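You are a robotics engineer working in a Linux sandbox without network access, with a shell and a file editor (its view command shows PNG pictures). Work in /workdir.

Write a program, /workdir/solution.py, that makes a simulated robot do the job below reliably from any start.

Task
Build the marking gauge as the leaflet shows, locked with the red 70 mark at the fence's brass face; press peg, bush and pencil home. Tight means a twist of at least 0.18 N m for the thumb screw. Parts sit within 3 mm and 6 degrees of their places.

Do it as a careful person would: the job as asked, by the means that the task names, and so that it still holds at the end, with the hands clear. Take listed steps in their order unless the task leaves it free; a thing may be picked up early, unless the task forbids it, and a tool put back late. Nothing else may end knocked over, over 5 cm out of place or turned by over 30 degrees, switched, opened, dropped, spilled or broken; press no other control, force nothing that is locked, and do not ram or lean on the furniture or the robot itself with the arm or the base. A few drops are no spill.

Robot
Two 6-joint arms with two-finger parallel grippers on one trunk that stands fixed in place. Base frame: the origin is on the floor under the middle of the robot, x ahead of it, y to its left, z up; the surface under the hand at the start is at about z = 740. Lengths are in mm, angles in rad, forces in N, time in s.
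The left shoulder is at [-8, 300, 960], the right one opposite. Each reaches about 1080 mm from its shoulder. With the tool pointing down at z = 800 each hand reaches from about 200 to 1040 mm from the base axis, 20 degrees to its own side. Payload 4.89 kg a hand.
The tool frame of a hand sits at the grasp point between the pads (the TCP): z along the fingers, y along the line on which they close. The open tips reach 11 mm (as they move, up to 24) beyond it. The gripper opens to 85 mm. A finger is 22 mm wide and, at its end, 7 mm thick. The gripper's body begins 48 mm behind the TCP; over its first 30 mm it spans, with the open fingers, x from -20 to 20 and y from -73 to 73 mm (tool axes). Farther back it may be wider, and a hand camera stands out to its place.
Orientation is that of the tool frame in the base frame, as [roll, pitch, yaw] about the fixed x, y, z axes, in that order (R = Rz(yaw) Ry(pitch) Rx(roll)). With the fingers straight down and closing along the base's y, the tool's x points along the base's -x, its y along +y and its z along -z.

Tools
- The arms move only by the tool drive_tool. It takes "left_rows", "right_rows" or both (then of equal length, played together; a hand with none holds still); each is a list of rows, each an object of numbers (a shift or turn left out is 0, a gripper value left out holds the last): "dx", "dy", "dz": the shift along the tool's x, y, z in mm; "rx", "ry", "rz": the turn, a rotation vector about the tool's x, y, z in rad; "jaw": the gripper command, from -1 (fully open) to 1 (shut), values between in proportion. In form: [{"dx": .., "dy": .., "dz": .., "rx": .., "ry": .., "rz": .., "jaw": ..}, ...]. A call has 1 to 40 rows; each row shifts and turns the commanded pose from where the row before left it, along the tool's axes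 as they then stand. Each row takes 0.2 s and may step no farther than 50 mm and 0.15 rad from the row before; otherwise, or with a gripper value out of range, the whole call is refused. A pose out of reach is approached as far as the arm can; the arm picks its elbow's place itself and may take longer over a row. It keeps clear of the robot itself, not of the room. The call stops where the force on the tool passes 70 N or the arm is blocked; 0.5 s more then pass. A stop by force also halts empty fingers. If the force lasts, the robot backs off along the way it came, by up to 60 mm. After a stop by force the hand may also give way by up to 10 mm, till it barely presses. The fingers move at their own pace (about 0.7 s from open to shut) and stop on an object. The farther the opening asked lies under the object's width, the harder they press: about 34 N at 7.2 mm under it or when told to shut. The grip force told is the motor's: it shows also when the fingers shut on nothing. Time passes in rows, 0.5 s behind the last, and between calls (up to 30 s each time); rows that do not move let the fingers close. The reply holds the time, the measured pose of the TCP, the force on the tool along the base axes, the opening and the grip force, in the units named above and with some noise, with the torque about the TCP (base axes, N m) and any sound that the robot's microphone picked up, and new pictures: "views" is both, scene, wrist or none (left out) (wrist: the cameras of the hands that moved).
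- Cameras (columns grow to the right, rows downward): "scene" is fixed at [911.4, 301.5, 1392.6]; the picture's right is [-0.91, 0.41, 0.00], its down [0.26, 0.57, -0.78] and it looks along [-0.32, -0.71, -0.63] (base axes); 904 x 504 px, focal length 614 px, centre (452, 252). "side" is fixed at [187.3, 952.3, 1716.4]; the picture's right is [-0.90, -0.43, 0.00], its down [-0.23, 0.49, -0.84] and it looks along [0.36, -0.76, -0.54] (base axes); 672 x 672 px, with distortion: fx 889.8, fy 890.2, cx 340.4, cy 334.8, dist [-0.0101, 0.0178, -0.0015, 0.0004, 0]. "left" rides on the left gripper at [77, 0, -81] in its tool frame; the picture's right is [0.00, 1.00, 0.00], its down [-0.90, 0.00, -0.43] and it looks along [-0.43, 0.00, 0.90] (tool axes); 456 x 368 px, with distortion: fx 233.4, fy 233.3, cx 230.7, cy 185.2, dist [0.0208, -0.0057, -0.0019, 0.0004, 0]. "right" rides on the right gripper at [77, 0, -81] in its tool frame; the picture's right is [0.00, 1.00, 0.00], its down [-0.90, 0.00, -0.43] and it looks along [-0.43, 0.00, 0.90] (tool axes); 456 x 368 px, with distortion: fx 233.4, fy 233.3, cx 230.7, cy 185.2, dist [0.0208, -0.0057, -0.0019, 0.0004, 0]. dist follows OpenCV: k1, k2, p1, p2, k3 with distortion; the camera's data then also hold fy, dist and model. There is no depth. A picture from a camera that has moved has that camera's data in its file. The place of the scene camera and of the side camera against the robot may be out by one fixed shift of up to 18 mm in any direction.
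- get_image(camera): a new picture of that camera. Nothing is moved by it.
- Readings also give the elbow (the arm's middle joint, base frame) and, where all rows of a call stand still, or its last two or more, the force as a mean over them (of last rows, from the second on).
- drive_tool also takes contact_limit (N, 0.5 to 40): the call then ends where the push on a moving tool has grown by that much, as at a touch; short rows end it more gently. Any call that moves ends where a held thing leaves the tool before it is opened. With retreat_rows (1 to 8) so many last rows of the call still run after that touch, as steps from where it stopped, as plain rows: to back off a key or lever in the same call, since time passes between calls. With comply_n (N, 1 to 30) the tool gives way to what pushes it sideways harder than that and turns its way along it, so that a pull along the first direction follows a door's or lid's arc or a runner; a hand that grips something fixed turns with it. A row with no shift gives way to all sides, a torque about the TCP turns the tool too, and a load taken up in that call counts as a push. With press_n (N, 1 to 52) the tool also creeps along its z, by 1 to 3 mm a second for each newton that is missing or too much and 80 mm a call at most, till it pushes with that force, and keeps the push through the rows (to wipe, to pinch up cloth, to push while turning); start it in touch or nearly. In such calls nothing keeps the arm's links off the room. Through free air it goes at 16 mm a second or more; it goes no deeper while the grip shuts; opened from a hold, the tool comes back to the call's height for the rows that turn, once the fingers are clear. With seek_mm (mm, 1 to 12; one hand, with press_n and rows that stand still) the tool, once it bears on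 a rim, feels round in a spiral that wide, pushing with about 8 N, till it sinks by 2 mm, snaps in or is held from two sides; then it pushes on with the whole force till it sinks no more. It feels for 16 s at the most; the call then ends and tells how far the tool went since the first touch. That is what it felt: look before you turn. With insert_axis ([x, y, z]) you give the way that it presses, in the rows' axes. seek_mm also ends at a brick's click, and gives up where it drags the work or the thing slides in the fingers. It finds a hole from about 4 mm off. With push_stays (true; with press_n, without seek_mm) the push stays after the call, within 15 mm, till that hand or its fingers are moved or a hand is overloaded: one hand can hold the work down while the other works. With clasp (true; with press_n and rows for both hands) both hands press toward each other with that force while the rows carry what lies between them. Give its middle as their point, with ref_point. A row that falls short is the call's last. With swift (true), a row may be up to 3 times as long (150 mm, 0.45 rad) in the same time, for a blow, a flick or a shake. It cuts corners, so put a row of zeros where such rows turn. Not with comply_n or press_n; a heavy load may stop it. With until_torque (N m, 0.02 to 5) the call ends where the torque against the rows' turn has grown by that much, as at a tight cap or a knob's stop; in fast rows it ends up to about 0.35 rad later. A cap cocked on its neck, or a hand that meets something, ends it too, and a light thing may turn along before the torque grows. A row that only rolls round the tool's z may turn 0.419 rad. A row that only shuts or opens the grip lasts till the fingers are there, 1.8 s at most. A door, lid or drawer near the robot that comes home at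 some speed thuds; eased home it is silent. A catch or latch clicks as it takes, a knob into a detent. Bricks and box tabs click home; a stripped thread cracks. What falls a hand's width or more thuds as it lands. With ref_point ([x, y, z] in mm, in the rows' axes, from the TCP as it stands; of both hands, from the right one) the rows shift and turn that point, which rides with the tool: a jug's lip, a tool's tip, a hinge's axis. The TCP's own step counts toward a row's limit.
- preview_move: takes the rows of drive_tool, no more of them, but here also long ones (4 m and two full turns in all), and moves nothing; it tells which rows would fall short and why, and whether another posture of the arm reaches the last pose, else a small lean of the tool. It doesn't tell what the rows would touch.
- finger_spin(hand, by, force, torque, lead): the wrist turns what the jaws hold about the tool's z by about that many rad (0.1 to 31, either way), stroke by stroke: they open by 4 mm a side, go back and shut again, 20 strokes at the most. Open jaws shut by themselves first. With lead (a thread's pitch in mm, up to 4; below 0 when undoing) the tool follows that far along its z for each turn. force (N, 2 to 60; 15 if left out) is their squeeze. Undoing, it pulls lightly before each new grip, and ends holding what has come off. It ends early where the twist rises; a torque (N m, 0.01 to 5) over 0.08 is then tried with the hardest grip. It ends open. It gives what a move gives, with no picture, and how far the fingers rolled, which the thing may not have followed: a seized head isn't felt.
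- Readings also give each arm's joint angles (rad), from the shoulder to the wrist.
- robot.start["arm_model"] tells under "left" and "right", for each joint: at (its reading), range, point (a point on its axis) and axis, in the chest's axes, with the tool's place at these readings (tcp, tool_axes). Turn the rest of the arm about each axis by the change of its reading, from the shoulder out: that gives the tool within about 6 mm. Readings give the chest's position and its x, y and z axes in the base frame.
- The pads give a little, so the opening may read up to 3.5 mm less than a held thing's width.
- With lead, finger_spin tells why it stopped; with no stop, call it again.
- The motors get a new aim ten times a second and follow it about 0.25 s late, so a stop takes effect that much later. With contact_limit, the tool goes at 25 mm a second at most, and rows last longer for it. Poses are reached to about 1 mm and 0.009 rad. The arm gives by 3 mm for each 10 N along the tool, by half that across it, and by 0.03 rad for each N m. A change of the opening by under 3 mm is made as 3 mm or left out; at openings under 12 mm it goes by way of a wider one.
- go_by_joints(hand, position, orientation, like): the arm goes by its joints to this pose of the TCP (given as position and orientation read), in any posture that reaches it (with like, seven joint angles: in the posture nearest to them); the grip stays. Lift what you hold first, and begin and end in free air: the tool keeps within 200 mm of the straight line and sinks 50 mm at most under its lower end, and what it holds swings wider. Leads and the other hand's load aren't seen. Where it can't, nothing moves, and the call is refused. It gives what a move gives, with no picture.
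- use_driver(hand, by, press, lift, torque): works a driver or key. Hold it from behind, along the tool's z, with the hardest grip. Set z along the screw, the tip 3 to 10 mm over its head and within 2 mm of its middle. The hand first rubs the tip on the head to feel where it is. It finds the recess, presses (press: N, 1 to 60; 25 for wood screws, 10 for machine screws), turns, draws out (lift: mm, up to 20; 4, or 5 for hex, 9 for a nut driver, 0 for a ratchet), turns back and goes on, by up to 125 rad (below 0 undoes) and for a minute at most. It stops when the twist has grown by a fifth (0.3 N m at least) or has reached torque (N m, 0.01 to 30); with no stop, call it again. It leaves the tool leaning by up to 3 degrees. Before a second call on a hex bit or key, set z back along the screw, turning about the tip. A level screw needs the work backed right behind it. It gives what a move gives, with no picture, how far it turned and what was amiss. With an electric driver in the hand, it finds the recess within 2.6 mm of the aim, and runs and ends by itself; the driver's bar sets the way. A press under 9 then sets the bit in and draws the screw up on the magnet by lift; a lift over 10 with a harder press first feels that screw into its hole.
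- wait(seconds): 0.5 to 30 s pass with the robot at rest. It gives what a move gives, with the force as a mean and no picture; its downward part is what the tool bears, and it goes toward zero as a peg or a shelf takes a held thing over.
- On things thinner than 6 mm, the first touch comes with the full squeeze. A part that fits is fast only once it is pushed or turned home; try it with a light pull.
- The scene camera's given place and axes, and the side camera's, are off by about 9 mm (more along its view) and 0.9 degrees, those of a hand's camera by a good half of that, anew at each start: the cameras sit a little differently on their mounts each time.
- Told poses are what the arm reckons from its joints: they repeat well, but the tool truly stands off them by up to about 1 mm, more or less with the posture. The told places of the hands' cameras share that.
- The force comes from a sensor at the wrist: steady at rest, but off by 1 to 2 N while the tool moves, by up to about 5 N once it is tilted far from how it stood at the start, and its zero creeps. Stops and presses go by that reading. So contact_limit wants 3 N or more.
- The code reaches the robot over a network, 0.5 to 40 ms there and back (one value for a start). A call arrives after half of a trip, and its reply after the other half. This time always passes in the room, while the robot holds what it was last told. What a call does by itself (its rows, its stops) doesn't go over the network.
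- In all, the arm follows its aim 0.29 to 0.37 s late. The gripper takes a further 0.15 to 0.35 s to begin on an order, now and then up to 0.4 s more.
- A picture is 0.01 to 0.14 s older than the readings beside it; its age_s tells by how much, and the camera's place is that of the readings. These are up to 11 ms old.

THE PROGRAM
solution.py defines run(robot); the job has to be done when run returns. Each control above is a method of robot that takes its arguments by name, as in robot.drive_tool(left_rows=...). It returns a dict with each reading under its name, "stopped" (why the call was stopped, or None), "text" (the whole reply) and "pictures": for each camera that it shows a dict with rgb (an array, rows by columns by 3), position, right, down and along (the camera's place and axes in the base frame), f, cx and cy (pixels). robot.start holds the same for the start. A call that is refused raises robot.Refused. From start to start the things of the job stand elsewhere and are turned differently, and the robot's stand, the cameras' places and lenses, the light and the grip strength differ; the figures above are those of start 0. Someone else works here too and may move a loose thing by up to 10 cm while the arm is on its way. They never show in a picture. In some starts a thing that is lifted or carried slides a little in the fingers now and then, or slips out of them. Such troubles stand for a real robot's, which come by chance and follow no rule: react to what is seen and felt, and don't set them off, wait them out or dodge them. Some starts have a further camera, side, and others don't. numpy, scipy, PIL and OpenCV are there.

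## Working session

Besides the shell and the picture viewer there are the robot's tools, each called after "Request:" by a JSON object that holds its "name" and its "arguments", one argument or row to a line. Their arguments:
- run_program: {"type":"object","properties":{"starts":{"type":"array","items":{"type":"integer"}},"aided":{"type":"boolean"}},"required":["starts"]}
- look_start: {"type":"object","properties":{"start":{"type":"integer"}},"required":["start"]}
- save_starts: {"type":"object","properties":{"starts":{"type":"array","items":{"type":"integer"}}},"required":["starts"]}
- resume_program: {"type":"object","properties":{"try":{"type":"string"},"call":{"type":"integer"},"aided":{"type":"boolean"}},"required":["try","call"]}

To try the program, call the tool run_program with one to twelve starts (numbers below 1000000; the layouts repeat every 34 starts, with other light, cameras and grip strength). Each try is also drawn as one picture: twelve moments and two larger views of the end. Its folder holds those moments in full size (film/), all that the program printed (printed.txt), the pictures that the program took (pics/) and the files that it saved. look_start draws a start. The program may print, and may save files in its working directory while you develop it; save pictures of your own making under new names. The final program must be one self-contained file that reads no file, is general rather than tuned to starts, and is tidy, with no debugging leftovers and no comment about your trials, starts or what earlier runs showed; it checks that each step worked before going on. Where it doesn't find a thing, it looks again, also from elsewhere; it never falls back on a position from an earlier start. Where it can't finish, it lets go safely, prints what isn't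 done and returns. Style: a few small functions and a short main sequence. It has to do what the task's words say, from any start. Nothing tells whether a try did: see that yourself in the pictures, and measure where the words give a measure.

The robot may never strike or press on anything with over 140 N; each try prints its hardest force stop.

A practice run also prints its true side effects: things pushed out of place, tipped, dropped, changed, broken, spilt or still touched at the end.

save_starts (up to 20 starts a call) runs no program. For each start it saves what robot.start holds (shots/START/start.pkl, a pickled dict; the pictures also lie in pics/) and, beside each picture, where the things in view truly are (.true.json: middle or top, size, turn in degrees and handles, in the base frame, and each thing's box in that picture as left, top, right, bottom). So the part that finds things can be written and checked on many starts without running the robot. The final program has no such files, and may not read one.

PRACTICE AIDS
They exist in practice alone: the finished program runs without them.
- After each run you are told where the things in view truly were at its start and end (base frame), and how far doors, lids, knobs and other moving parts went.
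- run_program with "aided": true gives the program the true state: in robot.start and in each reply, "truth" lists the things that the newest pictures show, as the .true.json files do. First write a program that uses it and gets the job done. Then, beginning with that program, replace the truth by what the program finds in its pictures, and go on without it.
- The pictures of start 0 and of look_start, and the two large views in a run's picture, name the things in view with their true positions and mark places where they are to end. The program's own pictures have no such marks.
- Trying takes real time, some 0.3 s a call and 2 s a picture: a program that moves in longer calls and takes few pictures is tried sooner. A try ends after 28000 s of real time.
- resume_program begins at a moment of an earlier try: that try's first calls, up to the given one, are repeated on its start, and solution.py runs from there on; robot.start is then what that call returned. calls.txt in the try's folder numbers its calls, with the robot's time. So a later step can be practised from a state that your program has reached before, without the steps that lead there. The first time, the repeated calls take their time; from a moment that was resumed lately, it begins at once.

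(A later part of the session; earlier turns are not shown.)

```bash
cd /workdir; cat > summ.py <<'E'
import json,pickle,glob
import numpy as np
for i in range(34):
    s=pickle.load(open(f'shots/{i}/start.pkl','rb'))
    th={}
    for f in glob.glob(f'shots/{i}/pics/*.true.json'):
        for t in json.load(open(f))['things']: th[t['name']]=t
    print(i,list(s['pictures']),'L',s['left_position'],'R',s['right_position'],s['right_orientation'],s['chest position'])
    for n in ['gauge fence','gauge beam','thumb screw','stop peg','pencil bush','pencil stub']:
        t=th.get(n)
        if t: print('    ',n,t['centre'],t['size'],t['yaw'],t['tilt'],t['foot_top_z'])
    print('     other:',[(n,t['centre'][:2]) for n,t in th.items() if n not in ['gauge fence','gauge beam','thumb screw','stop peg','pencil bush','pencil stub']][:3], len(th))
E
python3 summ.py
```

```text
0 ['scene', 'right', 'left', 'side'] L [560.1, -17.5, 1086.4] R [422.0, -369.9, 1048.6] [-3.138, -0.002, 3.142] [0.0, -0.1, 959.9]
     gauge fence [850.0, -492.0, 768.0] [30.0, 66.0, 56.0] 175.0 0 [740.0, 796.0]
     gauge beam [585.0, -275.0, 749.0] [200.0, 22.0, 19.0] -84.0 0 [740.0, 759.0]
     thumb screw [823.0, -221.0, 753.0] [26.0, 26.0, 40.0] 140.0 90 [740.0, 766.0]
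     stop peg [785.0, -453.0, 775.0] [14.0, 14.0, 30.0] -90.0 0 [760.0, 790.0]
     pencil bush [805.0, -123.0, 750.0] [21.0, 21.0, 29.0] 68.0 80 [737.0, 762.0]
     pencil stub [784.0, -411.0, 786.0] [10.0, 10.0, 84.0] -90.0 1 [744.0, 828.0]
     other: [('orange nail tin', [650.0, 52.0]), ('handle knob', [580.0, 90.0]), ('yellow nail tin', [650.0, 130.0])] 13
1 ['scene', 'right', 'left', 'side'] L [557.5, -58.2, 1042.4] R [386.2, -519.5, 1045.9] [-3.14, 0.0, -3.142] [0.1, 0.1, 960.0]
     gauge fence [563.0, -335.0, 768.0] [30.0, 66.0, 56.0] 110.0 0 [740.0, 796.0]
     gauge beam [787.0, -523.0, 749.0] [200.0, 22.0, 19.0] -91.0 0 [740.0, 759.0]
     thumb screw [661.0, -339.0, 753.0] [26.0, 26.0, 40.0] 104.0 90 [740.0, 766.0]
     stop peg [735.0, -553.0, 775.0] [14.0, 14.0, 30.0] -90.0 0 [760.0, 790.0]
     pencil bush [602.0, -487.0, 750.0] [21.0, 21.0, 29.0] -71.0 80 [737.0, 762.0]
     pencil stub [734.0, -510.0, 786.0] [10.0, 10.0, 84.0] -90.0 1 [744.0, 828.0]
     other: [('orange nail tin', [600.0, -48.0]), ('yellow nail tin', [600.0, 30.0]), ('handle knob', [530.0, -10.0])] 16
2 ['scene', 'right', 'left', 'side'] L [473.9, -25.2, 1108.8] R [416.1, -375.8, 1096.5] [3.141, 0.0, 3.14] [0.0, 0.1, 960.2]
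     gauge fence [795.0, -484.0, 768.0] [30.0, 66.0, 56.0] -130.0 0 [740.0, 796.0]
     gauge beam [571.0, -265.0, 749.0] [200.0, 22.0, 19.0] -175.0 0 [740.0, 759.0]
     thumb screw [724.0, -180.0, 753.0] [26.0, 26.0, 40.0] 150.0 90 [740.0, 766.0]
     stop peg [735.0, -503.0, 775.0] [14.0, 14.0, 30.0] -90.0 0 [760.0, 790.0]
     pencil bush [640.0, -145.0, 750.0] [21.0, 21.0, 29.0] 8.0 80 [737.0, 762.0]
     pencil stub [734.0, -461.0, 786.0] [10.0, 10.0, 84.0] -90.0 1 [744.0, 828.0]
     other: [('orange nail tin', [600.0, 2.0]), ('handle knob', [530.0, 40.0]), ('yellow nail tin', [600.0, 80.0])] 12
3 ['scene', 'right', 'left', 'side'] L [474.3, -18.6, 1101.7] R [324.4, -457.5, 1102.4] [-3.14, 0.0, -3.14] [0.0, -0.1, 960.0]
     gauge fence [561.0, -317.0, 768.0] [30.0, 66.0, 56.0] -146.0 0 [740.0, 796.0]
     gauge beam [707.0, -184.0, 749.0] [200.0, 22.0, 19.0] -103.0 0 [740.0, 759.0]
     thumb screw [717.0, -586.0, 753.0] [26.0, 26.0, 40.0] -76.0 90 [740.0, 766.0]
     stop peg [735.0, -503.0, 775.0] [14.0, 14.0, 30.0] -90.0 0 [760.0, 790.0]
     pencil bush [716.0, -110.0, 768.0] [21.0, 21.0, 29.0] 178.0 72 [753.0, 782.0]
     pencil stub [734.0, -460.0, 786.0] [10.0, 10.0, 84.0] -90.0 1 [744.0, 828.0]
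     other: [('orange nail tin', [600.0, 2.0]), ('handle knob', [530.0, 40.0]), ('yellow nail tin', [600.0, 80.0])] 13
4 ['scene', 'right', 'left', 'side'] L [554.8, 80.0, 1051.7] R [542.9, -401.3, 998.1] [-3.141, -0.002, -3.142] [-0.2, -0.0, 960.2]
     gauge fence [697.0, -151.0, 768.0] [30.0, 66.0, 56.0] 100.0 0 [740.0, 796.0]
     gauge beam [630.0, -421.0, 749.0] [200.0, 22.0, 19.0] -30.0 0 [740.0, 759.0]
     thumb screw [747.0, -243.0, 753.0] [26.0, 26.0, 40.0] -28.0 90 [740.0, 766.0]
     stop peg [785.0, -503.0, 775.0] [14.0, 14.0, 30.0] -90.0 0 [760.0, 790.0]
     pencil bush [844.0, -250.0, 750.0] [21.0, 21.0, 29.0] -80.0 80 [737.0, 762.0]
     pencil stub [784.0, -461.0, 786.0] [10.0, 10.0, 84.0] -90.0 1 [744.0, 828.0]
     other: [('yellow nail tin', [650.0, 80.0]), ('handle knob', [580.0, 40.0]), ('orange nail tin', [650.0, 2.0])] 16
5 ['scene', 'right', 'left', 'side'] L [552.9, 89.1, 1095.6] R [505.9, -418.0, 1042.0] [-3.141, 0.0, -3.141] [-0.1, 0.1, 959.9]
     gauge fence [653.0, -179.0, 768.0] [30.0, 66.0, 56.0] -65.0 0 [740.0, 796.0]
     gauge beam [763.0, -161.0, 749.0] [200.0, 22.0, 19.0] 72.0 0 [740.0, 759.0]
     thumb screw [628.0, -414.0, 753.0] [26.0, 26.0, 40.0] -15.0 90 [740.0, 766.0]
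     stop peg [735.0, -453.0, 775.0] [14.0, 14.0, 30.0] -90.0 0 [760.0, 790.0]
     pencil bush [757.0, -96.0, 754.0] [21.0, 21.0, 29.0] 157.0 180 [740.0, 769.0]
     pencil stub [734.0, -410.0, 786.0] [10.0, 10.0, 84.0] -90.0 1 [744.0, 828.0]
     other: [('orange nail tin', [600.0, 52.0]), ('yellow nail tin', [600.0, 130.0]), ('handle knob', [530.0, 90.0])] 16
6 ['scene', 'right', 'left', 'side'] L [555.7, -74.0, 1058.3] R [323.6, -458.2, 1037.8] [-3.138, 0.0, -3.14] [0.2, -0.0, 960.1]
     gauge fence [781.0, -564.0, 768.0] [30.0, 66.0, 56.0] -81.0 0 [740.0, 796.0]
     gauge beam [643.0, -158.0, 749.0] [200.0, 22.0, 19.0] -95.0 0 [740.0, 759.0]
     thumb screw [524.0, -352.0, 753.0] [26.0, 26.0, 40.0] -80.0 90 [740.0, 766.0]
     stop peg [735.0, -503.0, 775.0] [14.0, 14.0, 30.0] -90.0 0 [760.0, 790.0]
     pencil bush [601.0, -397.0, 750.0] [21.0, 21.0, 29.0] -150.0 80 [737.0, 762.0]
     pencil stub [734.0, -460.0, 786.0] [10.0, 10.0, 84.0] -90.0 1 [744.0, 828.0]
     other: [('orange nail tin', [600.0, 2.0]), ('black nail tin', [678.0, 2.0]), ('handle knob', [530.0, 40.0])] 13
7 ['scene', 'right', 'left', 'side'] L [473.6, 24.0, 1107.8] R [365.6, -424.8, 1097.5] [-3.141, 0.0, -3.141] [0.1, -0.1, 960.0]
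     gauge fence [610.0, -375.0, 768.0] [30.0, 66.0, 56.0] 67.0 0 [740.0, 796.0]
     gauge beam [767.0, -214.0, 749.0] [200.0, 22.0, 19.0] 68.0 0 [740.0, 759.0]
     thumb screw [672.0, -299.0, 753.0] [26.0, 26.0, 40.0] 148.0 90 [740.0, 766.0]
     stop peg [785.0, -453.0, 775.0] [14.0, 14.0, 30.0] -90.0 0 [760.0, 790.0]
     pencil bush [849.0, -190.0, 750.0] [21.0, 21.0, 29.0] -144.0 80 [737.0, 762.0]
     pencil stub [784.0, -410.0, 786.0] [10.0, 10.0, 84.0] -90.0 1 [744.0, 828.0]
     other: [('handle knob', [580.0, 90.0]), ('orange nail tin', [650.0, 52.0]), ('yellow nail tin', [650.0, 130.0])] 11
8 ['scene', 'right', 'left', 'side'] L [556.7, -64.6, 1035.2] R [366.8, -423.8, 1065.0] [-3.141, 0.0, 3.142] [0.0, 0.2, 959.8]
     gauge fence [747.0, -534.0, 768.0] [30.0, 66.0, 56.0] 169.0 0 [740.0, 796.0]
     gauge beam [874.0, -501.0, 749.0] [200.0, 22.0, 19.0] 87.0 0 [740.0, 759.0]
     thumb screw [772.0, -250.0, 753.0] [26.0, 26.0, 40.0] -50.0 90 [740.0, 766.0]
     stop peg [835.0, -503.0, 775.0] [14.0, 14.0, 30.0] -90.0 0 [760.0, 790.0]
     pencil bush [771.0, -431.0, 750.0] [21.0, 21.0, 29.0] -175.0 80 [737.0, 762.0]
     pencil stub [834.0, -460.0, 786.0] [10.0, 10.0, 84.0] -90.0 1 [744.0, 828.0]
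     other: [('orange nail tin', [700.0, 2.0]), ('handle knob', [630.0, 40.0]), ('yellow nail tin', [700.0, 80.0])] 13
9 ['scene', 'right', 'left', 'side'] L [551.6, 96.7, 1084.3] R [406.7, -386.3, 1051.5] [-3.141, 0.0, 3.141] [-0.1, -0.0, 960.1]
     gauge fence [780.0, -130.0, 768.0] [30.0, 66.0, 56.0] 9.0 0 [740.0, 796.0]
     gauge beam [674.0, -186.0, 749.0] [200.0, 22.0, 19.0] -112.0 0 [740.0, 759.0]
     thumb screw [569.0, -264.0, 753.0] [26.0, 26.0, 40.0] -156.0 90 [740.0, 766.0]
     stop peg [785.0, -453.0, 775.0] [14.0, 14.0, 30.0] -90.0 0 [760.0, 790.0]
     pencil bush [741.0, -309.0, 750.0] [21.0, 21.0, 29.0] 0.0 80 [737.0, 762.0]
     pencil stub [784.0, -410.0, 786.0] [10.0, 10.0, 84.0] -90.0 1 [744.0, 828.0]
     other: [('yellow nail tin', [650.0, 130.0]), ('orange nail tin', [650.0, 52.0]), ('handle knob', [580.0, 90.0])] 15
10 ['scene', 'right', 'left', 'side'] L [558.5, 44.8, 1056.8] R [352.7, -435.4, 1064.0] [-3.142, 0.0, -3.14] [0.0, 0.1, 960.0]
     gauge fence [592.0, -285.0, 768.0] [30.0, 66.0, 56.0] -178.0 0 [740.0, 796.0]
     gauge beam [721.0, -329.0, 749.0] [200.0, 22.0, 19.0] 85.0 0 [740.0, 759.0]
     thumb screw [643.0, -345.0, 753.0] [26.0, 26.0, 40.0] -93.0 90 [740.0, 766.0]
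     stop peg [785.0, -453.0, 775.0] [14.0, 14.0, 30.0] -90.0 0 [760.0, 790.0]
     pencil bush [780.0, -261.0, 750.0] [21.0, 21.0, 29.0] -47.0 80 [737.0, 762.0]
     pencil stub [784.0, -410.0, 786.0] [10.0, 10.0, 84.0] -90.0 1 [744.0, 828.0]
     other: [('orange nail tin', [650.0, 52.0]), ('handle knob', [580.0, 90.0]), ('yellow nail tin', [650.0, 130.0])] 15
11 ['scene', 'right', 'left', 'side'] L [560.5, -10.9, 1031.4] R [464.2, -614.3, 1061.1] [3.141, 0.002, 3.142] [0.2, -0.1, 960.2]
     gauge fence [613.0, -558.0, 768.0] [30.0, 66.0, 56.0] 137.0 0 [740.0, 796.0]
     gauge beam [566.0, -407.0, 749.0] [200.0, 22.0, 19.0] 140.0 0 [740.0, 759.0]
     thumb screw [635.0, -283.0, 753.0] [26.0, 26.0, 40.0] 66.0 90 [740.0, 766.0]
     stop peg [735.0, -603.0, 775.0] [14.0, 14.0, 30.0] -90.0 0 [760.0, 790.0]
     pencil bush [775.0, -433.0, 750.0] [21.0, 21.0, 29.0] -115.0 80 [737.0, 762.0]
     pencil stub [734.0, -561.0, 786.0] [10.0, 10.0, 84.0] -90.0 1 [744.0, 828.0]
     other: [('yellow nail tin', [600.0, -20.0]), ('orange nail tin', [600.0, -98.0]), ('handle knob', [530.0, -60.0])] 16
12 ['scene', 'right', 'left', 'side'] L [469.1, -69.2, 1051.2] R [417.1, -576.7, 1094.8] [-3.14, 0.002, -3.138] [0.1, -0.0, 960.1]
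     gauge fence [561.0, -361.0, 768.0] [30.0, 66.0, 56.0] 92.0 0 [740.0, 796.0]
     gauge beam [691.0, -191.0, 749.0] [200.0, 22.0, 19.0] 140.0 0 [740.0, 759.0]
     thumb screw [779.0, -338.0, 753.0] [26.0, 26.0, 40.0] 24.0 90 [740.0, 766.0]
     stop peg [785.0, -553.0, 775.0] [14.0, 14.0, 30.0] -90.0 0 [760.0, 790.0]
     pencil bush [848.0, -503.0, 750.0] [21.0, 21.0, 29.0] -142.0 80 [737.0, 762.0]
     pencil stub [784.0, -510.0, 786.0] [10.0, 10.0, 84.0] -90.0 1 [744.0, 828.0]
     other: [('handle knob', [580.0, -10.0]), ('orange nail tin', [650.0, -48.0]), ('yellow nail tin', [650.0, 30.0])] 12
13 ['scene', 'right', 'left', 'side'] L [556.2, -70.4, 1050.4] R [391.8, -400.7, 1075.7] [3.14, 0.003, -3.137] [0.1, 0.1, 960.1]
     gauge fence [683.0, -345.0, 768.0] [30.0, 66.0, 56.0] -41.0 0 [740.0, 796.0]
     gauge beam [694.0, -186.0, 749.0] [200.0, 22.0, 19.0] -100.0 0 [740.0, 759.0]
     thumb screw [799.0, -417.0, 753.0] [26.0, 26.0, 40.0] -60.0 90 [740.0, 766.0]
     stop peg [735.0, -503.0, 775.0] [14.0, 14.0, 30.0] -90.0 0 [760.0, 790.0]
     pencil bush [816.0, -270.0, 750.0] [21.0, 21.0, 29.0] -63.0 80 [737.0, 762.0]
     pencil stub [734.0, -460.0, 786.0] [10.0, 10.0, 84.0] -90.0 1 [744.0, 828.0]
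     other: [('orange nail tin', [600.0, 2.0]), ('black nail tin', [678.0, 2.0]), ('handle knob', [530.0, 40.0])] 13
14 ['scene', 'right', 'left', 'side'] L [559.4, -32.3, 1016.9] R [328.1, -455.8, 1039.0] [-3.137, 0.0, 3.141] [-0.0, 0.1, 960.0]
     gauge fence [513.0, -419.0, 768.0] [30.0, 66.0, 56.0] 113.0 0 [740.0, 796.0]
     gauge beam [593.0, -129.0, 749.0] [200.0, 22.0, 19.0] 178.0 0 [740.0, 759.0]
     thumb screw [726.0, -246.0, 753.0] [26.0, 26.0, 40.0] -121.0 90 [740.0, 766.0]
     stop peg [735.0, -453.0, 775.0] [14.0, 14.0, 30.0] -90.0 0 [760.0, 790.0]
     pencil bush [802.0, -297.0, 750.0] [21.0, 21.0, 29.0] -139.0 80 [737.0, 762.0]
     pencil stub [734.0, -410.0, 786.0] [10.0, 10.0, 84.0] -90.0 1 [744.0, 828.0]
     other: [('orange nail tin', [600.0, 52.0]), ('black nail tin', [678.0, 52.0]), ('handle knob', [530.0, 90.0])] 15
15 ['scene', 'right', 'left', 'side'] L [560.4, -1.7, 1072.1] R [380.6, -411.3, 1104.2] [3.142, 0.0, -3.141] [0.0, 0.1, 959.8]
     gauge fence [601.0, -299.0, 768.0] [30.0, 66.0, 56.0] 125.0 0 [740.0, 796.0]
     gauge beam [790.0, -71.0, 749.0] [200.0, 22.0, 19.0] 29.0 0 [740.0, 759.0]
     thumb screw [745.0, -172.0, 753.0] [26.0, 26.0, 40.0] -45.0 90 [740.0, 766.0]
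     stop peg [835.0, -453.0, 775.0] [14.0, 14.0, 30.0] -90.0 0 [760.0, 790.0]
     pencil bush [807.0, -291.0, 749.0] [21.0, 21.0, 29.0] 114.0 82 [733.0, 766.0]
     pencil stub [834.0, -410.0, 786.0] [10.0, 10.0, 84.0] -90.0 1 [744.0, 828.0]
     other: [('orange nail tin', [700.0, 52.0]), ('handle knob', [630.0, 90.0]), ('yellow nail tin', [700.0, 130.0])] 13
16 ['scene', 'right', 'left', 'side'] L [560.1, 2.7, 1027.3] R [389.4, -403.1, 1067.5] [-3.141, 0.0, -3.141] [-0.1, -0.1, 960.0]
     gauge fence [609.0, -265.0, 768.0] [30.0, 66.0, 56.0] 108.0 0 [740.0, 796.0]
     gauge beam [697.0, -110.0, 749.0] [200.0, 22.0, 19.0] 111.0 0 [740.0, 759.0]
     thumb screw [639.0, -413.0, 753.0] [26.0, 26.0, 40.0] -87.0 90 [740.0, 766.0]
     stop peg [785.0, -453.0, 775.0] [14.0, 14.0, 30.0] -90.0 0 [760.0, 790.0]
     pencil bush [709.0, -438.0, 750.0] [21.0, 21.0, 29.0] -57.0 80 [737.0, 762.0]
     pencil stub [784.0, -410.0, 786.0] [10.0, 10.0, 84.0] -90.0 1 [744.0, 828.0]
     other: [('orange nail tin', [650.0, 52.0]), ('handle knob', [580.0, 90.0]), ('yellow nail tin', [650.0, 130.0])] 14
17 ['scene', 'right', 'left', 'side'] L [556.4, -66.5, 1031.1] R [379.7, -412.3, 1011.1] [3.142, 0.0, -3.141] [-0.0, 0.3, 959.8]
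     gauge fence [584.0, -279.0, 768.0] [30.0, 66.0, 56.0] 171.0 0 [740.0, 796.0]
     gauge beam [801.0, -197.0, 749.0] [200.0, 22.0, 19.0] 54.0 0 [740.0, 759.0]
     thumb screw [707.0, -385.0, 753.0] [26.0, 26.0, 40.0] 97.0 90 [740.0, 766.0]
     stop peg [785.0, -503.0, 775.0] [14.0, 14.0, 30.0] -90.0 0 [760.0, 790.0]
     pencil bush [690.0, -232.0, 750.0] [21.0, 21.0, 29.0] 148.0 80 [737.0, 762.0]
     pencil stub [784.0, -460.0, 786.0] [10.0, 10.0, 84.0] -90.0 1 [744.0, 828.0]
     other: [('orange nail tin', [650.0, 2.0]), ('handle knob', [580.0, 40.0]), ('yellow nail tin', [650.0, 80.0])] 13
18 ['scene', 'right', 'left', 'side'] L [560.3, -19.7, 1061.3] R [491.6, -622.8, 1077.1] [-3.142, 0.002, 3.142] [0.1, 0.1, 959.9]
     gauge fence [621.0, -526.0, 768.0] [30.0, 66.0, 56.0] -107.0 0 [740.0, 796.0]
     gauge beam [714.0, -327.0, 749.0] [200.0, 22.0, 19.0] 65.0 0 [740.0, 759.0]
     thumb screw [540.0, -475.0, 753.0] [26.0, 26.0, 40.0] 94.0 90 [740.0, 766.0]
     stop peg [735.0, -603.0, 775.0] [14.0, 14.0, 30.0] -90.0 0 [760.0, 790.0]
     pencil bush [664.0, -339.0, 749.0] [21.0, 21.0, 29.0] 165.0 81 [734.0, 764.0]
     pencil stub [734.0, -560.0, 786.0] [10.0, 10.0, 84.0] -90.0 1 [744.0, 828.0]
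     other: [('yellow nail tin', [600.0, -20.0]), ('orange nail tin', [600.0, -98.0]), ('white nail tin', [678.0, -20.0])] 16
19 ['scene', 'right', 'left', 'side'] L [469.1, -68.6, 1095.6] R [437.3, -524.8, 1078.4] [-3.14, 0.0, -3.14] [0.1, -0.3, 959.9]
     gauge fence [626.0, -225.0, 768.0] [30.0, 66.0, 56.0] 78.0 0 [740.0, 796.0]
     gauge beam [683.0, -85.0, 749.0] [200.0, 22.0, 19.0] 162.0 0 [740.0, 759.0]
     thumb screw [606.0, -444.0, 753.0] [26.0, 26.0, 40.0] -27.0 90 [740.0, 766.0]
     stop peg [735.0, -503.0, 775.0] [14.0, 14.0, 30.0] -90.0 0 [760.0, 790.0]
     pencil bush [643.0, -319.0, 750.0] [21.0, 21.0, 29.0] 30.0 80 [737.0, 762.0]
     pencil stub [734.0, -460.0, 786.0] [10.0, 10.0, 84.0] -90.0 1 [744.0, 828.0]
     other: [('orange nail tin', [600.0, 2.0]), ('handle knob', [530.0, 40.0]), ('yellow nail tin', [600.0, 80.0])] 12
20 ['scene', 'right', 'left', 'side'] L [380.8, -73.9, 1086.6] R [313.3, -465.2, 1022.4] [-3.138, 0.002, -3.14] [0.2, 0.1, 960.1]
     gauge fence [568.0, -324.0, 768.0] [30.0, 66.0, 56.0] -41.0 0 [740.0, 796.0]
     gauge beam [578.0, -443.0, 749.0] [200.0, 22.0, 19.0] -13.0 0 [740.0, 759.0]
     thumb screw [777.0, -573.0, 753.0] [26.0, 26.0, 40.0] 91.0 90 [740.0, 766.0]
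     stop peg [735.0, -503.0, 775.0] [14.0, 14.0, 30.0] -90.0 0 [760.0, 790.0]
     pencil bush [680.0, -191.0, 750.0] [21.0, 21.0, 29.0] 178.0 80 [737.0, 762.0]
     pencil stub [734.0, -460.0, 786.0] [10.0, 10.0, 84.0] -90.0 1 [744.0, 828.0]
     other: [('handle knob', [530.0, 40.0]), ('orange nail tin', [600.0, 2.0]), ('yellow nail tin', [600.0, 80.0])] 10
21 ['scene', 'right', 'left', 'side'] L [550.9, 105.1, 1079.2] R [589.8, -375.0, 1089.8] [-3.14, 0.002, -3.141] [-0.1, -0.1, 960.1]
     gauge fence [814.0, -235.0, 768.0] [30.0, 66.0, 56.0] -55.0 0 [740.0, 796.0]
     gauge beam [820.0, -427.0, 749.0] [200.0, 22.0, 19.0] 88.0 0 [740.0, 759.0]
     thumb screw [910.0, -58.0, 753.0] [26.0, 26.0, 40.0] -30.0 90 [740.0, 766.0]
     stop peg [885.0, -453.0, 775.0] [14.0, 14.0, 30.0] -90.0 0 [760.0, 790.0]
     pencil bush [798.0, -122.0, 750.0] [21.0, 21.0, 29.0] 17.0 80 [737.0, 762.0]
     pencil stub [884.0, -410.0, 786.0] [10.0, 10.0, 84.0] -90.0 1 [744.0, 828.0]
     other: [('handle knob', [680.0, 90.0]), ('yellow nail tin', [750.0, 130.0]), ('orange nail tin', [750.0, 52.0])] 12
22 ['scene', 'right', 'left', 'side'] L [560.5, -25.5, 1061.2] R [320.7, -459.5, 1086.0] [-3.14, 0.002, 3.141] [0.0, 0.0, 960.0]
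     gauge fence [595.0, -352.0, 768.0] [30.0, 66.0, 56.0] 31.0 0 [740.0, 796.0]
     gauge beam [679.0, -166.0, 749.0] [200.0, 22.0, 19.0] -75.0 0 [740.0, 759.0]
     thumb screw [578.0, -503.0, 753.0] [26.0, 26.0, 40.0] -133.0 90 [740.0, 766.0]
     stop peg [785.0, -453.0, 775.0] [14.0, 14.0, 30.0] -90.0 0 [760.0, 790.0]
     pencil bush [603.0, -141.0, 750.0] [21.0, 21.0, 29.0] -77.0 80 [737.0, 762.0]
     pencil stub [784.0, -410.0, 786.0] [10.0, 10.0, 84.0] -90.0 1 [744.0, 828.0]
     other: [('orange nail tin', [650.0, 52.0]), ('handle knob', [580.0, 90.0]), ('yellow nail tin', [650.0, 130.0])] 13
23 ['scene', 'right', 'left', 'side'] L [559.6, 28.3, 1073.2] R [459.5, -398.2, 1079.7] [-3.14, 0.0, -3.14] [-0.0, 0.1, 959.8]
     gauge fence [742.0, -224.0, 768.0] [30.0, 66.0, 56.0] -140.0 0 [740.0, 796.0]
     gauge beam [707.0, -61.0, 749.0] [200.0, 22.0, 19.0] 12.0 0 [740.0, 759.0]
     thumb screw [835.0, -437.0, 753.0] [26.0, 26.0, 40.0] -143.0 90 [740.0, 766.0]
     stop peg [785.0, -453.0, 775.0] [14.0, 14.0, 30.0] -90.0 0 [760.0, 790.0]
     pencil bush [846.0, -487.0, 750.0] [21.0, 21.0, 29.0] -40.0 80 [737.0, 762.0]
     pencil stub [784.0, -410.0, 786.0] [10.0, 10.0, 84.0] -90.0 1 [744.0, 828.0]
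     other: [('orange nail tin', [650.0, 52.0]), ('handle knob', [580.0, 90.0]), ('yellow nail tin', [650.0, 130.0])] 14
24 ['scene', 'right', 'left', 'side'] L [380.7, -75.4, 1083.0] R [399.0, -596.8, 1016.6] [-3.14, 0.0, -3.14] [0.1, -0.0, 959.9]
     gauge fence [736.0, -328.0, 768.0] [30.0, 66.0, 56.0] 80.0 0 [740.0, 796.0]
     gauge beam [602.0, -248.0, 749.0] [200.0, 22.0, 19.0] -121.0 0 [740.0, 759.0]
     thumb screw [574.0, -472.0, 753.0] [26.0, 26.0, 40.0] -142.0 90 [740.0, 766.0]
     stop peg [735.0, -553.0, 775.0] [14.0, 14.0, 30.0] -90.0 0 [760.0, 790.0]
     pencil bush [626.0, -492.0, 750.0] [21.0, 21.0, 29.0] -139.0 80 [737.0, 762.0]
     pencil stub [734.0, -510.0, 786.0] [10.0, 10.0, 84.0] -90.0 1 [744.0, 828.0]
     other: [('handle knob', [530.0, -10.0]), ('orange nail tin', [600.0, -48.0]), ('yellow nail tin', [600.0, 30.0])] 11
25 ['scene', 'right', 'left', 'side'] L [559.7, 28.7, 1096.1] R [394.0, -398.3, 1096.3] [3.141, 0.0, -3.14] [0.0, -0.0, 959.9]
     gauge fence [619.0, -181.0, 768.0] [30.0, 66.0, 56.0] 163.0 0 [740.0, 796.0]
     gauge beam [732.0, -116.0, 749.0] [200.0, 22.0, 19.0] -123.0 0 [740.0, 759.0]
     thumb screw [695.0, -312.0, 753.0] [26.0, 26.0, 40.0] 160.0 90 [740.0, 766.0]
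     stop peg [785.0, -453.0, 775.0] [14.0, 14.0, 30.0] -90.0 0 [760.0, 790.0]
     pencil bush [702.0, -379.0, 750.0] [21.0, 21.0, 29.0] -62.0 80 [737.0, 762.0]
     pencil stub [784.0, -410.0, 786.0] [10.0, 10.0, 84.0] -90.0 1 [744.0, 828.0]
     other: [('orange nail tin', [650.0, 52.0]), ('handle knob', [580.0, 90.0]), ('yellow nail tin', [650.0, 130.0])] 13
26 ['scene', 'right', 'left', 'side'] L [560.7, -15.8, 1040.2] R [437.1, -422.7, 1099.2] [3.14, 0.0, -3.141] [0.0, -0.2, 960.0]
     gauge fence [670.0, -167.0, 768.0] [30.0, 66.0, 56.0] 69.0 0 [740.0, 796.0]
     gauge beam [579.0, -441.0, 749.0] [200.0, 22.0, 19.0] 105.0 0 [740.0, 759.0]
     thumb screw [758.0, -207.0, 753.0] [26.0, 26.0, 40.0] -132.0 90 [740.0, 766.0]
     stop peg [785.0, -503.0, 775.0] [14.0, 14.0, 30.0] -90.0 0 [760.0, 790.0]
     pencil bush [871.0, -497.0, 750.0] [21.0, 21.0, 29.0] -19.0 80 [737.0, 762.0]
     pencil stub [784.0, -460.0, 786.0] [10.0, 10.0, 84.0] -90.0 1 [744.0, 828.0]
     other: [('orange nail tin', [650.0, 2.0]), ('handle knob', [580.0, 40.0]), ('yellow nail tin', [650.0, 80.0])] 15
27 ['scene', 'right', 'left', 'side'] L [558.3, 49.2, 1059.6] R [394.6, -447.3, 1025.5] [-3.14, 0.002, -3.141] [0.1, 0.1, 959.8]
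     gauge fence [781.0, -291.0, 768.0] [30.0, 66.0, 56.0] 1.0 0 [740.0, 796.0]
     gauge beam [879.0, -243.0, 749.0] [200.0, 22.0, 19.0] 98.0 0 [740.0, 759.0]
     thumb screw [900.0, -561.0, 753.0] [26.0, 26.0, 40.0] -40.0 90 [740.0, 766.0]
     stop peg [835.0, -503.0, 775.0] [14.0, 14.0, 30.0] -90.0 0 [760.0, 790.0]
     pencil bush [759.0, -134.0, 750.0] [21.0, 21.0, 29.0] -60.0 80 [737.0, 762.0]
     pencil stub [834.0, -460.0, 786.0] [10.0, 10.0, 84.0] -90.0 1 [744.0, 828.0]
     other: [('handle knob', [630.0, 40.0]), ('yellow nail tin', [700.0, 80.0]), ('orange nail tin', [700.0, 2.0])] 15
28 ['scene', 'right', 'left', 'side'] L [560.6, 4.5, 1043.2] R [403.3, -389.1, 1090.5] [3.141, 0.0, -3.14] [-0.0, 0.0, 960.0]
     gauge fence [608.0, -292.0, 768.0] [30.0, 66.0, 56.0] -84.0 0 [740.0, 796.0]
     gauge beam [604.0, -70.0, 749.0] [200.0, 22.0, 19.0] 151.0 0 [740.0, 759.0]
     thumb screw [665.0, -349.0, 753.0] [26.0, 26.0, 40.0] 146.0 90 [740.0, 766.0]
     stop peg [785.0, -453.0, 775.0] [14.0, 14.0, 30.0] -90.0 0 [760.0, 790.0]
     pencil bush [807.0, -177.0, 750.0] [21.0, 21.0, 29.0] -66.0 80 [737.0, 762.0]
     pencil stub [784.0, -410.0, 786.0] [10.0, 10.0, 84.0] -90.0 1 [744.0, 828.0]
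     other: [('orange nail tin', [650.0, 52.0]), ('handle knob', [580.0, 90.0]), ('yellow nail tin', [650.0, 130.0])] 14
29 ['scene', 'right', 'left', 'side'] L [560.5, -15.1, 1025.3] R [401.8, -583.6, 1082.9] [-3.14, 0.002, -3.14] [-0.1, 0.1, 960.0]
     gauge fence [557.0, -174.0, 768.0] [30.0, 66.0, 56.0] -73.0 0 [740.0, 796.0]
     gauge beam [555.0, -439.0, 749.0] [200.0, 22.0, 19.0] -16.0 0 [740.0, 759.0]
     thumb screw [746.0, -642.0, 753.0] [26.0, 26.0, 40.0] -146.0 90 [740.0, 766.0]
     stop peg [735.0, -553.0, 775.0] [14.0, 14.0, 30.0] -90.0 0 [760.0, 790.0]
     pencil bush [818.0, -562.0, 750.0] [21.0, 21.0, 29.0] -94.0 80 [737.0, 762.0]
     pencil stub [734.0, -510.0, 786.0] [10.0, 10.0, 84.0] -90.0 1 [744.0, 828.0]
     other: [('orange nail tin', [600.0, -48.0]), ('yellow nail tin', [600.0, 30.0]), ('handle knob', [530.0, -10.0])] 16
30 ['scene', 'right', 'left', 'side'] L [560.1, -22.8, 1075.7] R [389.7, -402.8, 1101.7] [3.142, 0.0, 3.141] [0.1, 0.1, 960.0]
     gauge fence [594.0, -446.0, 768.0] [30.0, 66.0, 56.0] -1.0 0 [740.0, 796.0]
     gauge beam [686.0, -222.0, 749.0] [200.0, 22.0, 19.0] 172.0 0 [740.0, 759.0]
     thumb screw [728.0, -119.0, 753.0] [26.0, 26.0, 40.0] -69.0 90 [740.0, 766.0]
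     stop peg [785.0, -453.0, 775.0] [14.0, 14.0, 30.0] -90.0 0 [760.0, 790.0]
     pencil bush [817.0, -259.0, 750.0] [21.0, 21.0, 29.0] -103.0 80 [737.0, 762.0]
     pencil stub [784.0, -410.0, 786.0] [10.0, 10.0, 84.0] -90.0 1 [744.0, 828.0]
     other: [('orange nail tin', [650.0, 52.0]), ('handle knob', [580.0, 90.0]), ('yellow nail tin', [650.0, 130.0])] 13
31 ['scene', 'right', 'left', 'side'] L [472.1, -45.3, 1107.9] R [377.2, -415.0, 1044.9] [-3.141, 0.0, 3.141] [0.0, -0.1, 960.0]
     gauge fence [539.0, -399.0, 768.0] [30.0, 66.0, 56.0] 81.0 0 [740.0, 796.0]
     gauge beam [755.0, -257.0, 749.0] [200.0, 22.0, 19.0] 95.0 0 [740.0, 759.0]
     thumb screw [756.0, -392.0, 753.0] [26.0, 26.0, 40.0] -15.0 90 [740.0, 766.0]
     stop peg [785.0, -553.0, 775.0] [14.0, 14.0, 30.0] -90.0 0 [760.0, 790.0]
     pencil bush [581.0, -332.0, 750.0] [21.0, 21.0, 29.0] -160.0 80 [737.0, 762.0]
     pencil stub [784.0, -510.0, 786.0] [10.0, 10.0, 84.0] -90.0 1 [744.0, 828.0]
     other: [('handle knob', [580.0, -10.0]), ('orange nail tin', [650.0, -48.0]), ('yellow nail tin', [650.0, 30.0])] 11
32 ['scene', 'right', 'left', 'side'] L [556.6, -64.1, 1040.5] R [324.2, -457.9, 1107.1] [-3.14, 0.003, -3.14] [-0.0, -0.1, 960.2]
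     gauge fence [588.0, -381.0, 768.0] [30.0, 66.0, 56.0] 120.0 0 [740.0, 796.0]
     gauge beam [724.0, -219.0, 749.0] [200.0, 22.0, 19.0] 136.0 0 [740.0, 759.0]
     thumb screw [789.0, -333.0, 753.0] [26.0, 26.0, 40.0] 1.0 90 [740.0, 766.0]
     stop peg [735.0, -503.0, 775.0] [14.0, 14.0, 30.0] -90.0 0 [760.0, 790.0]
     pencil bush [782.0, -413.0, 750.0] [21.0, 21.0, 29.0] -18.0 80 [737.0, 762.0]
     pencil stub [734.0, -460.0, 786.0] [10.0, 10.0, 84.0] -90.0 1 [744.0, 828.0]
     other: [('orange nail tin', [600.0, 2.0]), ('black nail tin', [678.0, 2.0]), ('handle knob', [530.0, 40.0])] 15
33 ['scene', 'right', 'left', 'side'] L [465.7, -91.2, 1019.3] R [347.0, -441.0, 1060.8] [3.14, 0.0, -3.142] [-0.2, 0.0, 959.9]
     gauge fence [594.0, -239.0, 768.0] [30.0, 66.0, 56.0] 123.0 0 [740.0, 796.0]
     gauge beam [693.0, -222.0, 749.0] [200.0, 22.0, 19.0] -106.0 0 [740.0, 759.0]
     thumb screw [617.0, -478.0, 753.0] [26.0, 26.0, 40.0] -123.0 90 [740.0, 766.0]
     stop peg [735.0, -553.0, 775.0] [14.0, 14.0, 30.0] -90.0 0 [760.0, 790.0]
     pencil bush [779.0, -571.0, 750.0] [21.0, 21.0, 29.0] -101.0 80 [737.0, 762.0]
     pencil stub [734.0, -510.0, 786.0] [10.0, 10.0, 84.0] -90.0 1 [744.0, 828.0]
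     other: [('orange nail tin', [600.0, -48.0]), ('handle knob', [530.0, -10.0]), ('yellow nail tin', [600.0, 30.0])] 14
```

```bash
cd /workdir; python3 -c "
from PIL import Image
for k in range(3):
    ims=[Image.open(f'shots/{i}/pics/000_scene.png').resize((602,336)) for i in range(k*12,min(34,k*12+12))]
    W=Image.new('RGB',(602*3,336*4))
    for j,im in enumerate(ims): W.paste(im,((j%3)*602,(j//3)*336))
    W.save(f'/tmp/m{k}.png')
"
```

```text
(no output)
```

View /tmp/m0.png

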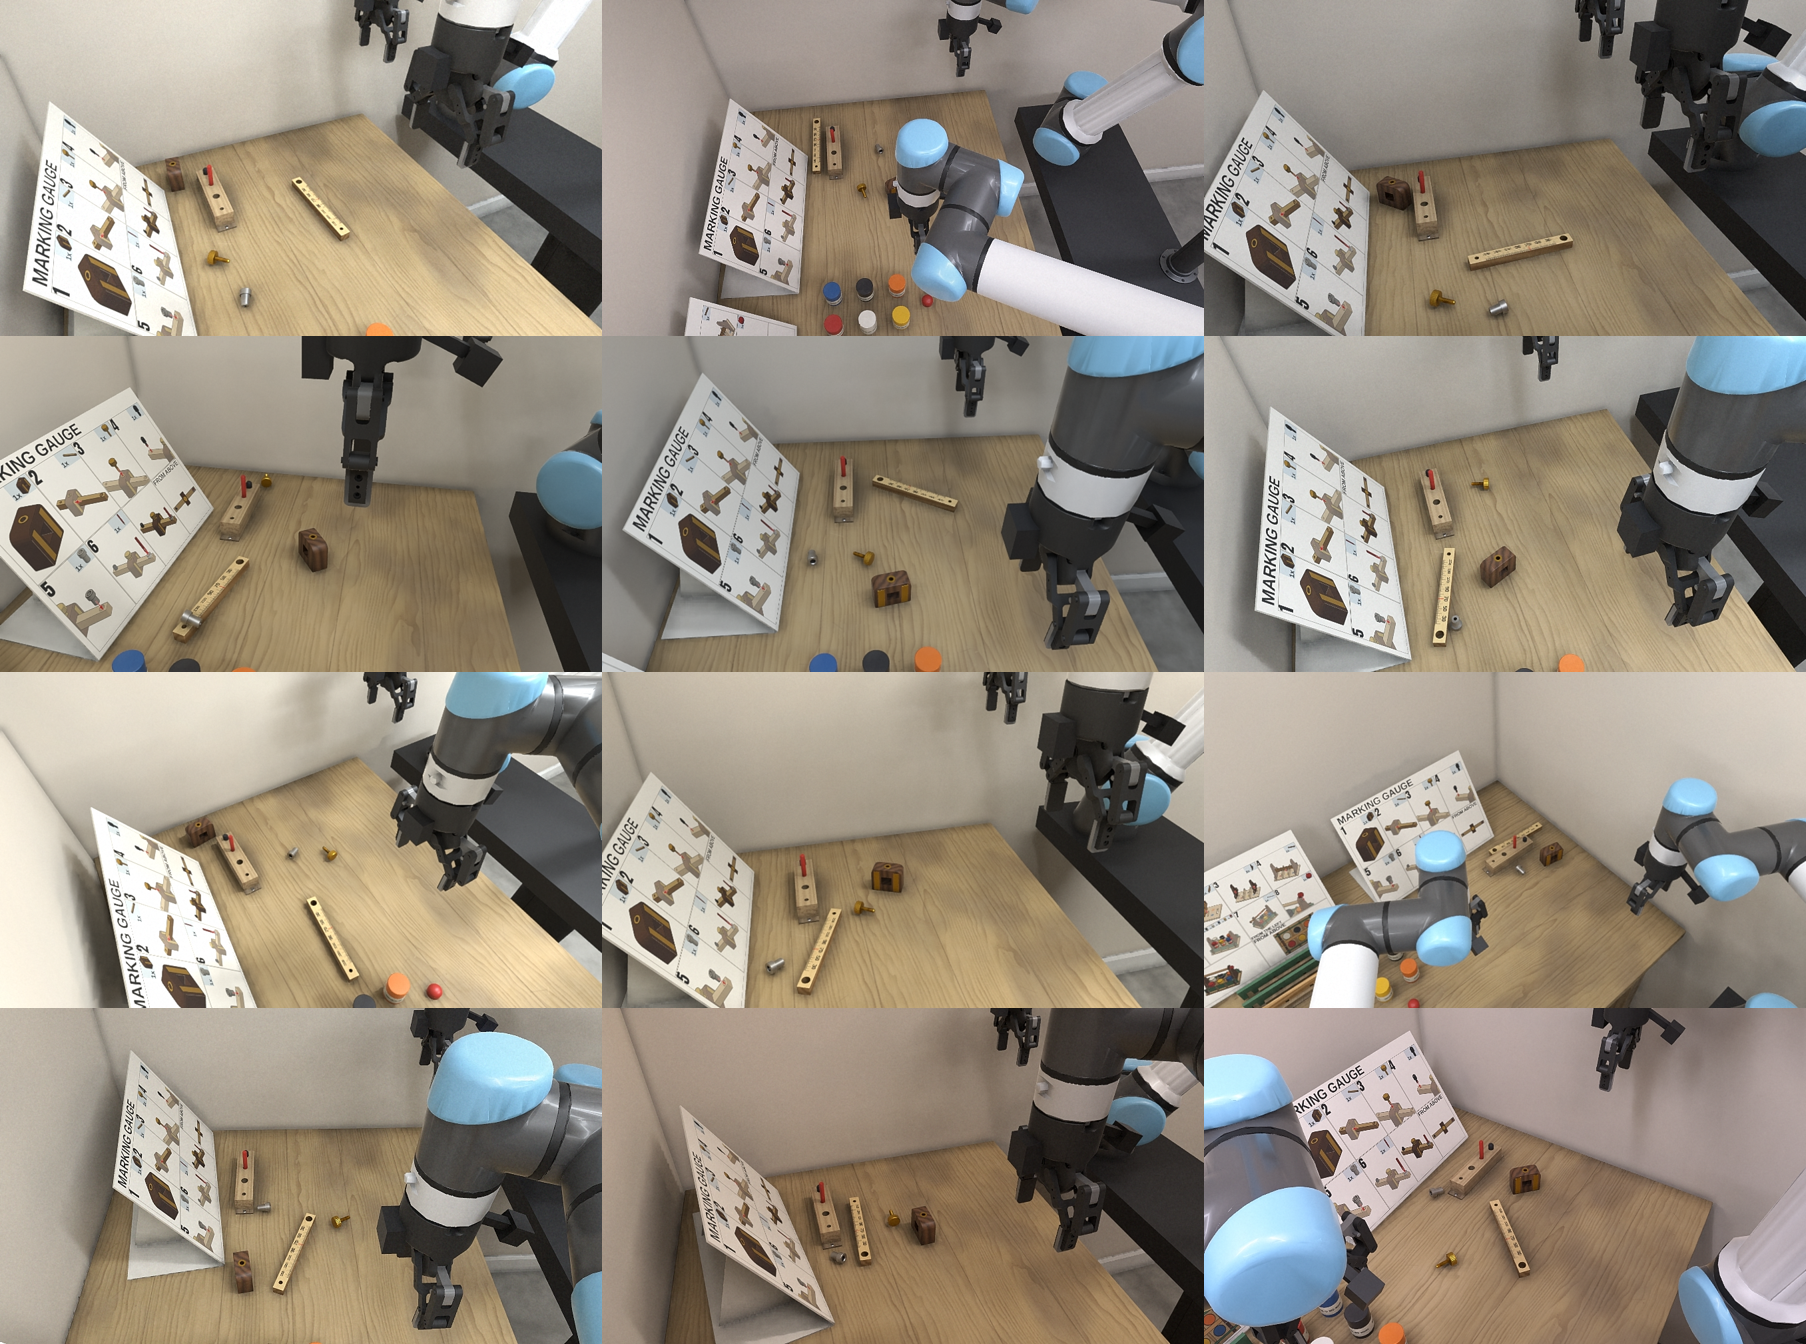

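```bash
cd /workdir; python3 -c "
from PIL import Image
im=Image.open('shots/3/pics/000_scene.png').crop((0,50,420,504)).resize((1260,1362),Image.LANCZOS); im.save('/tmp/a.png')
"
```

```text
(no output)
```

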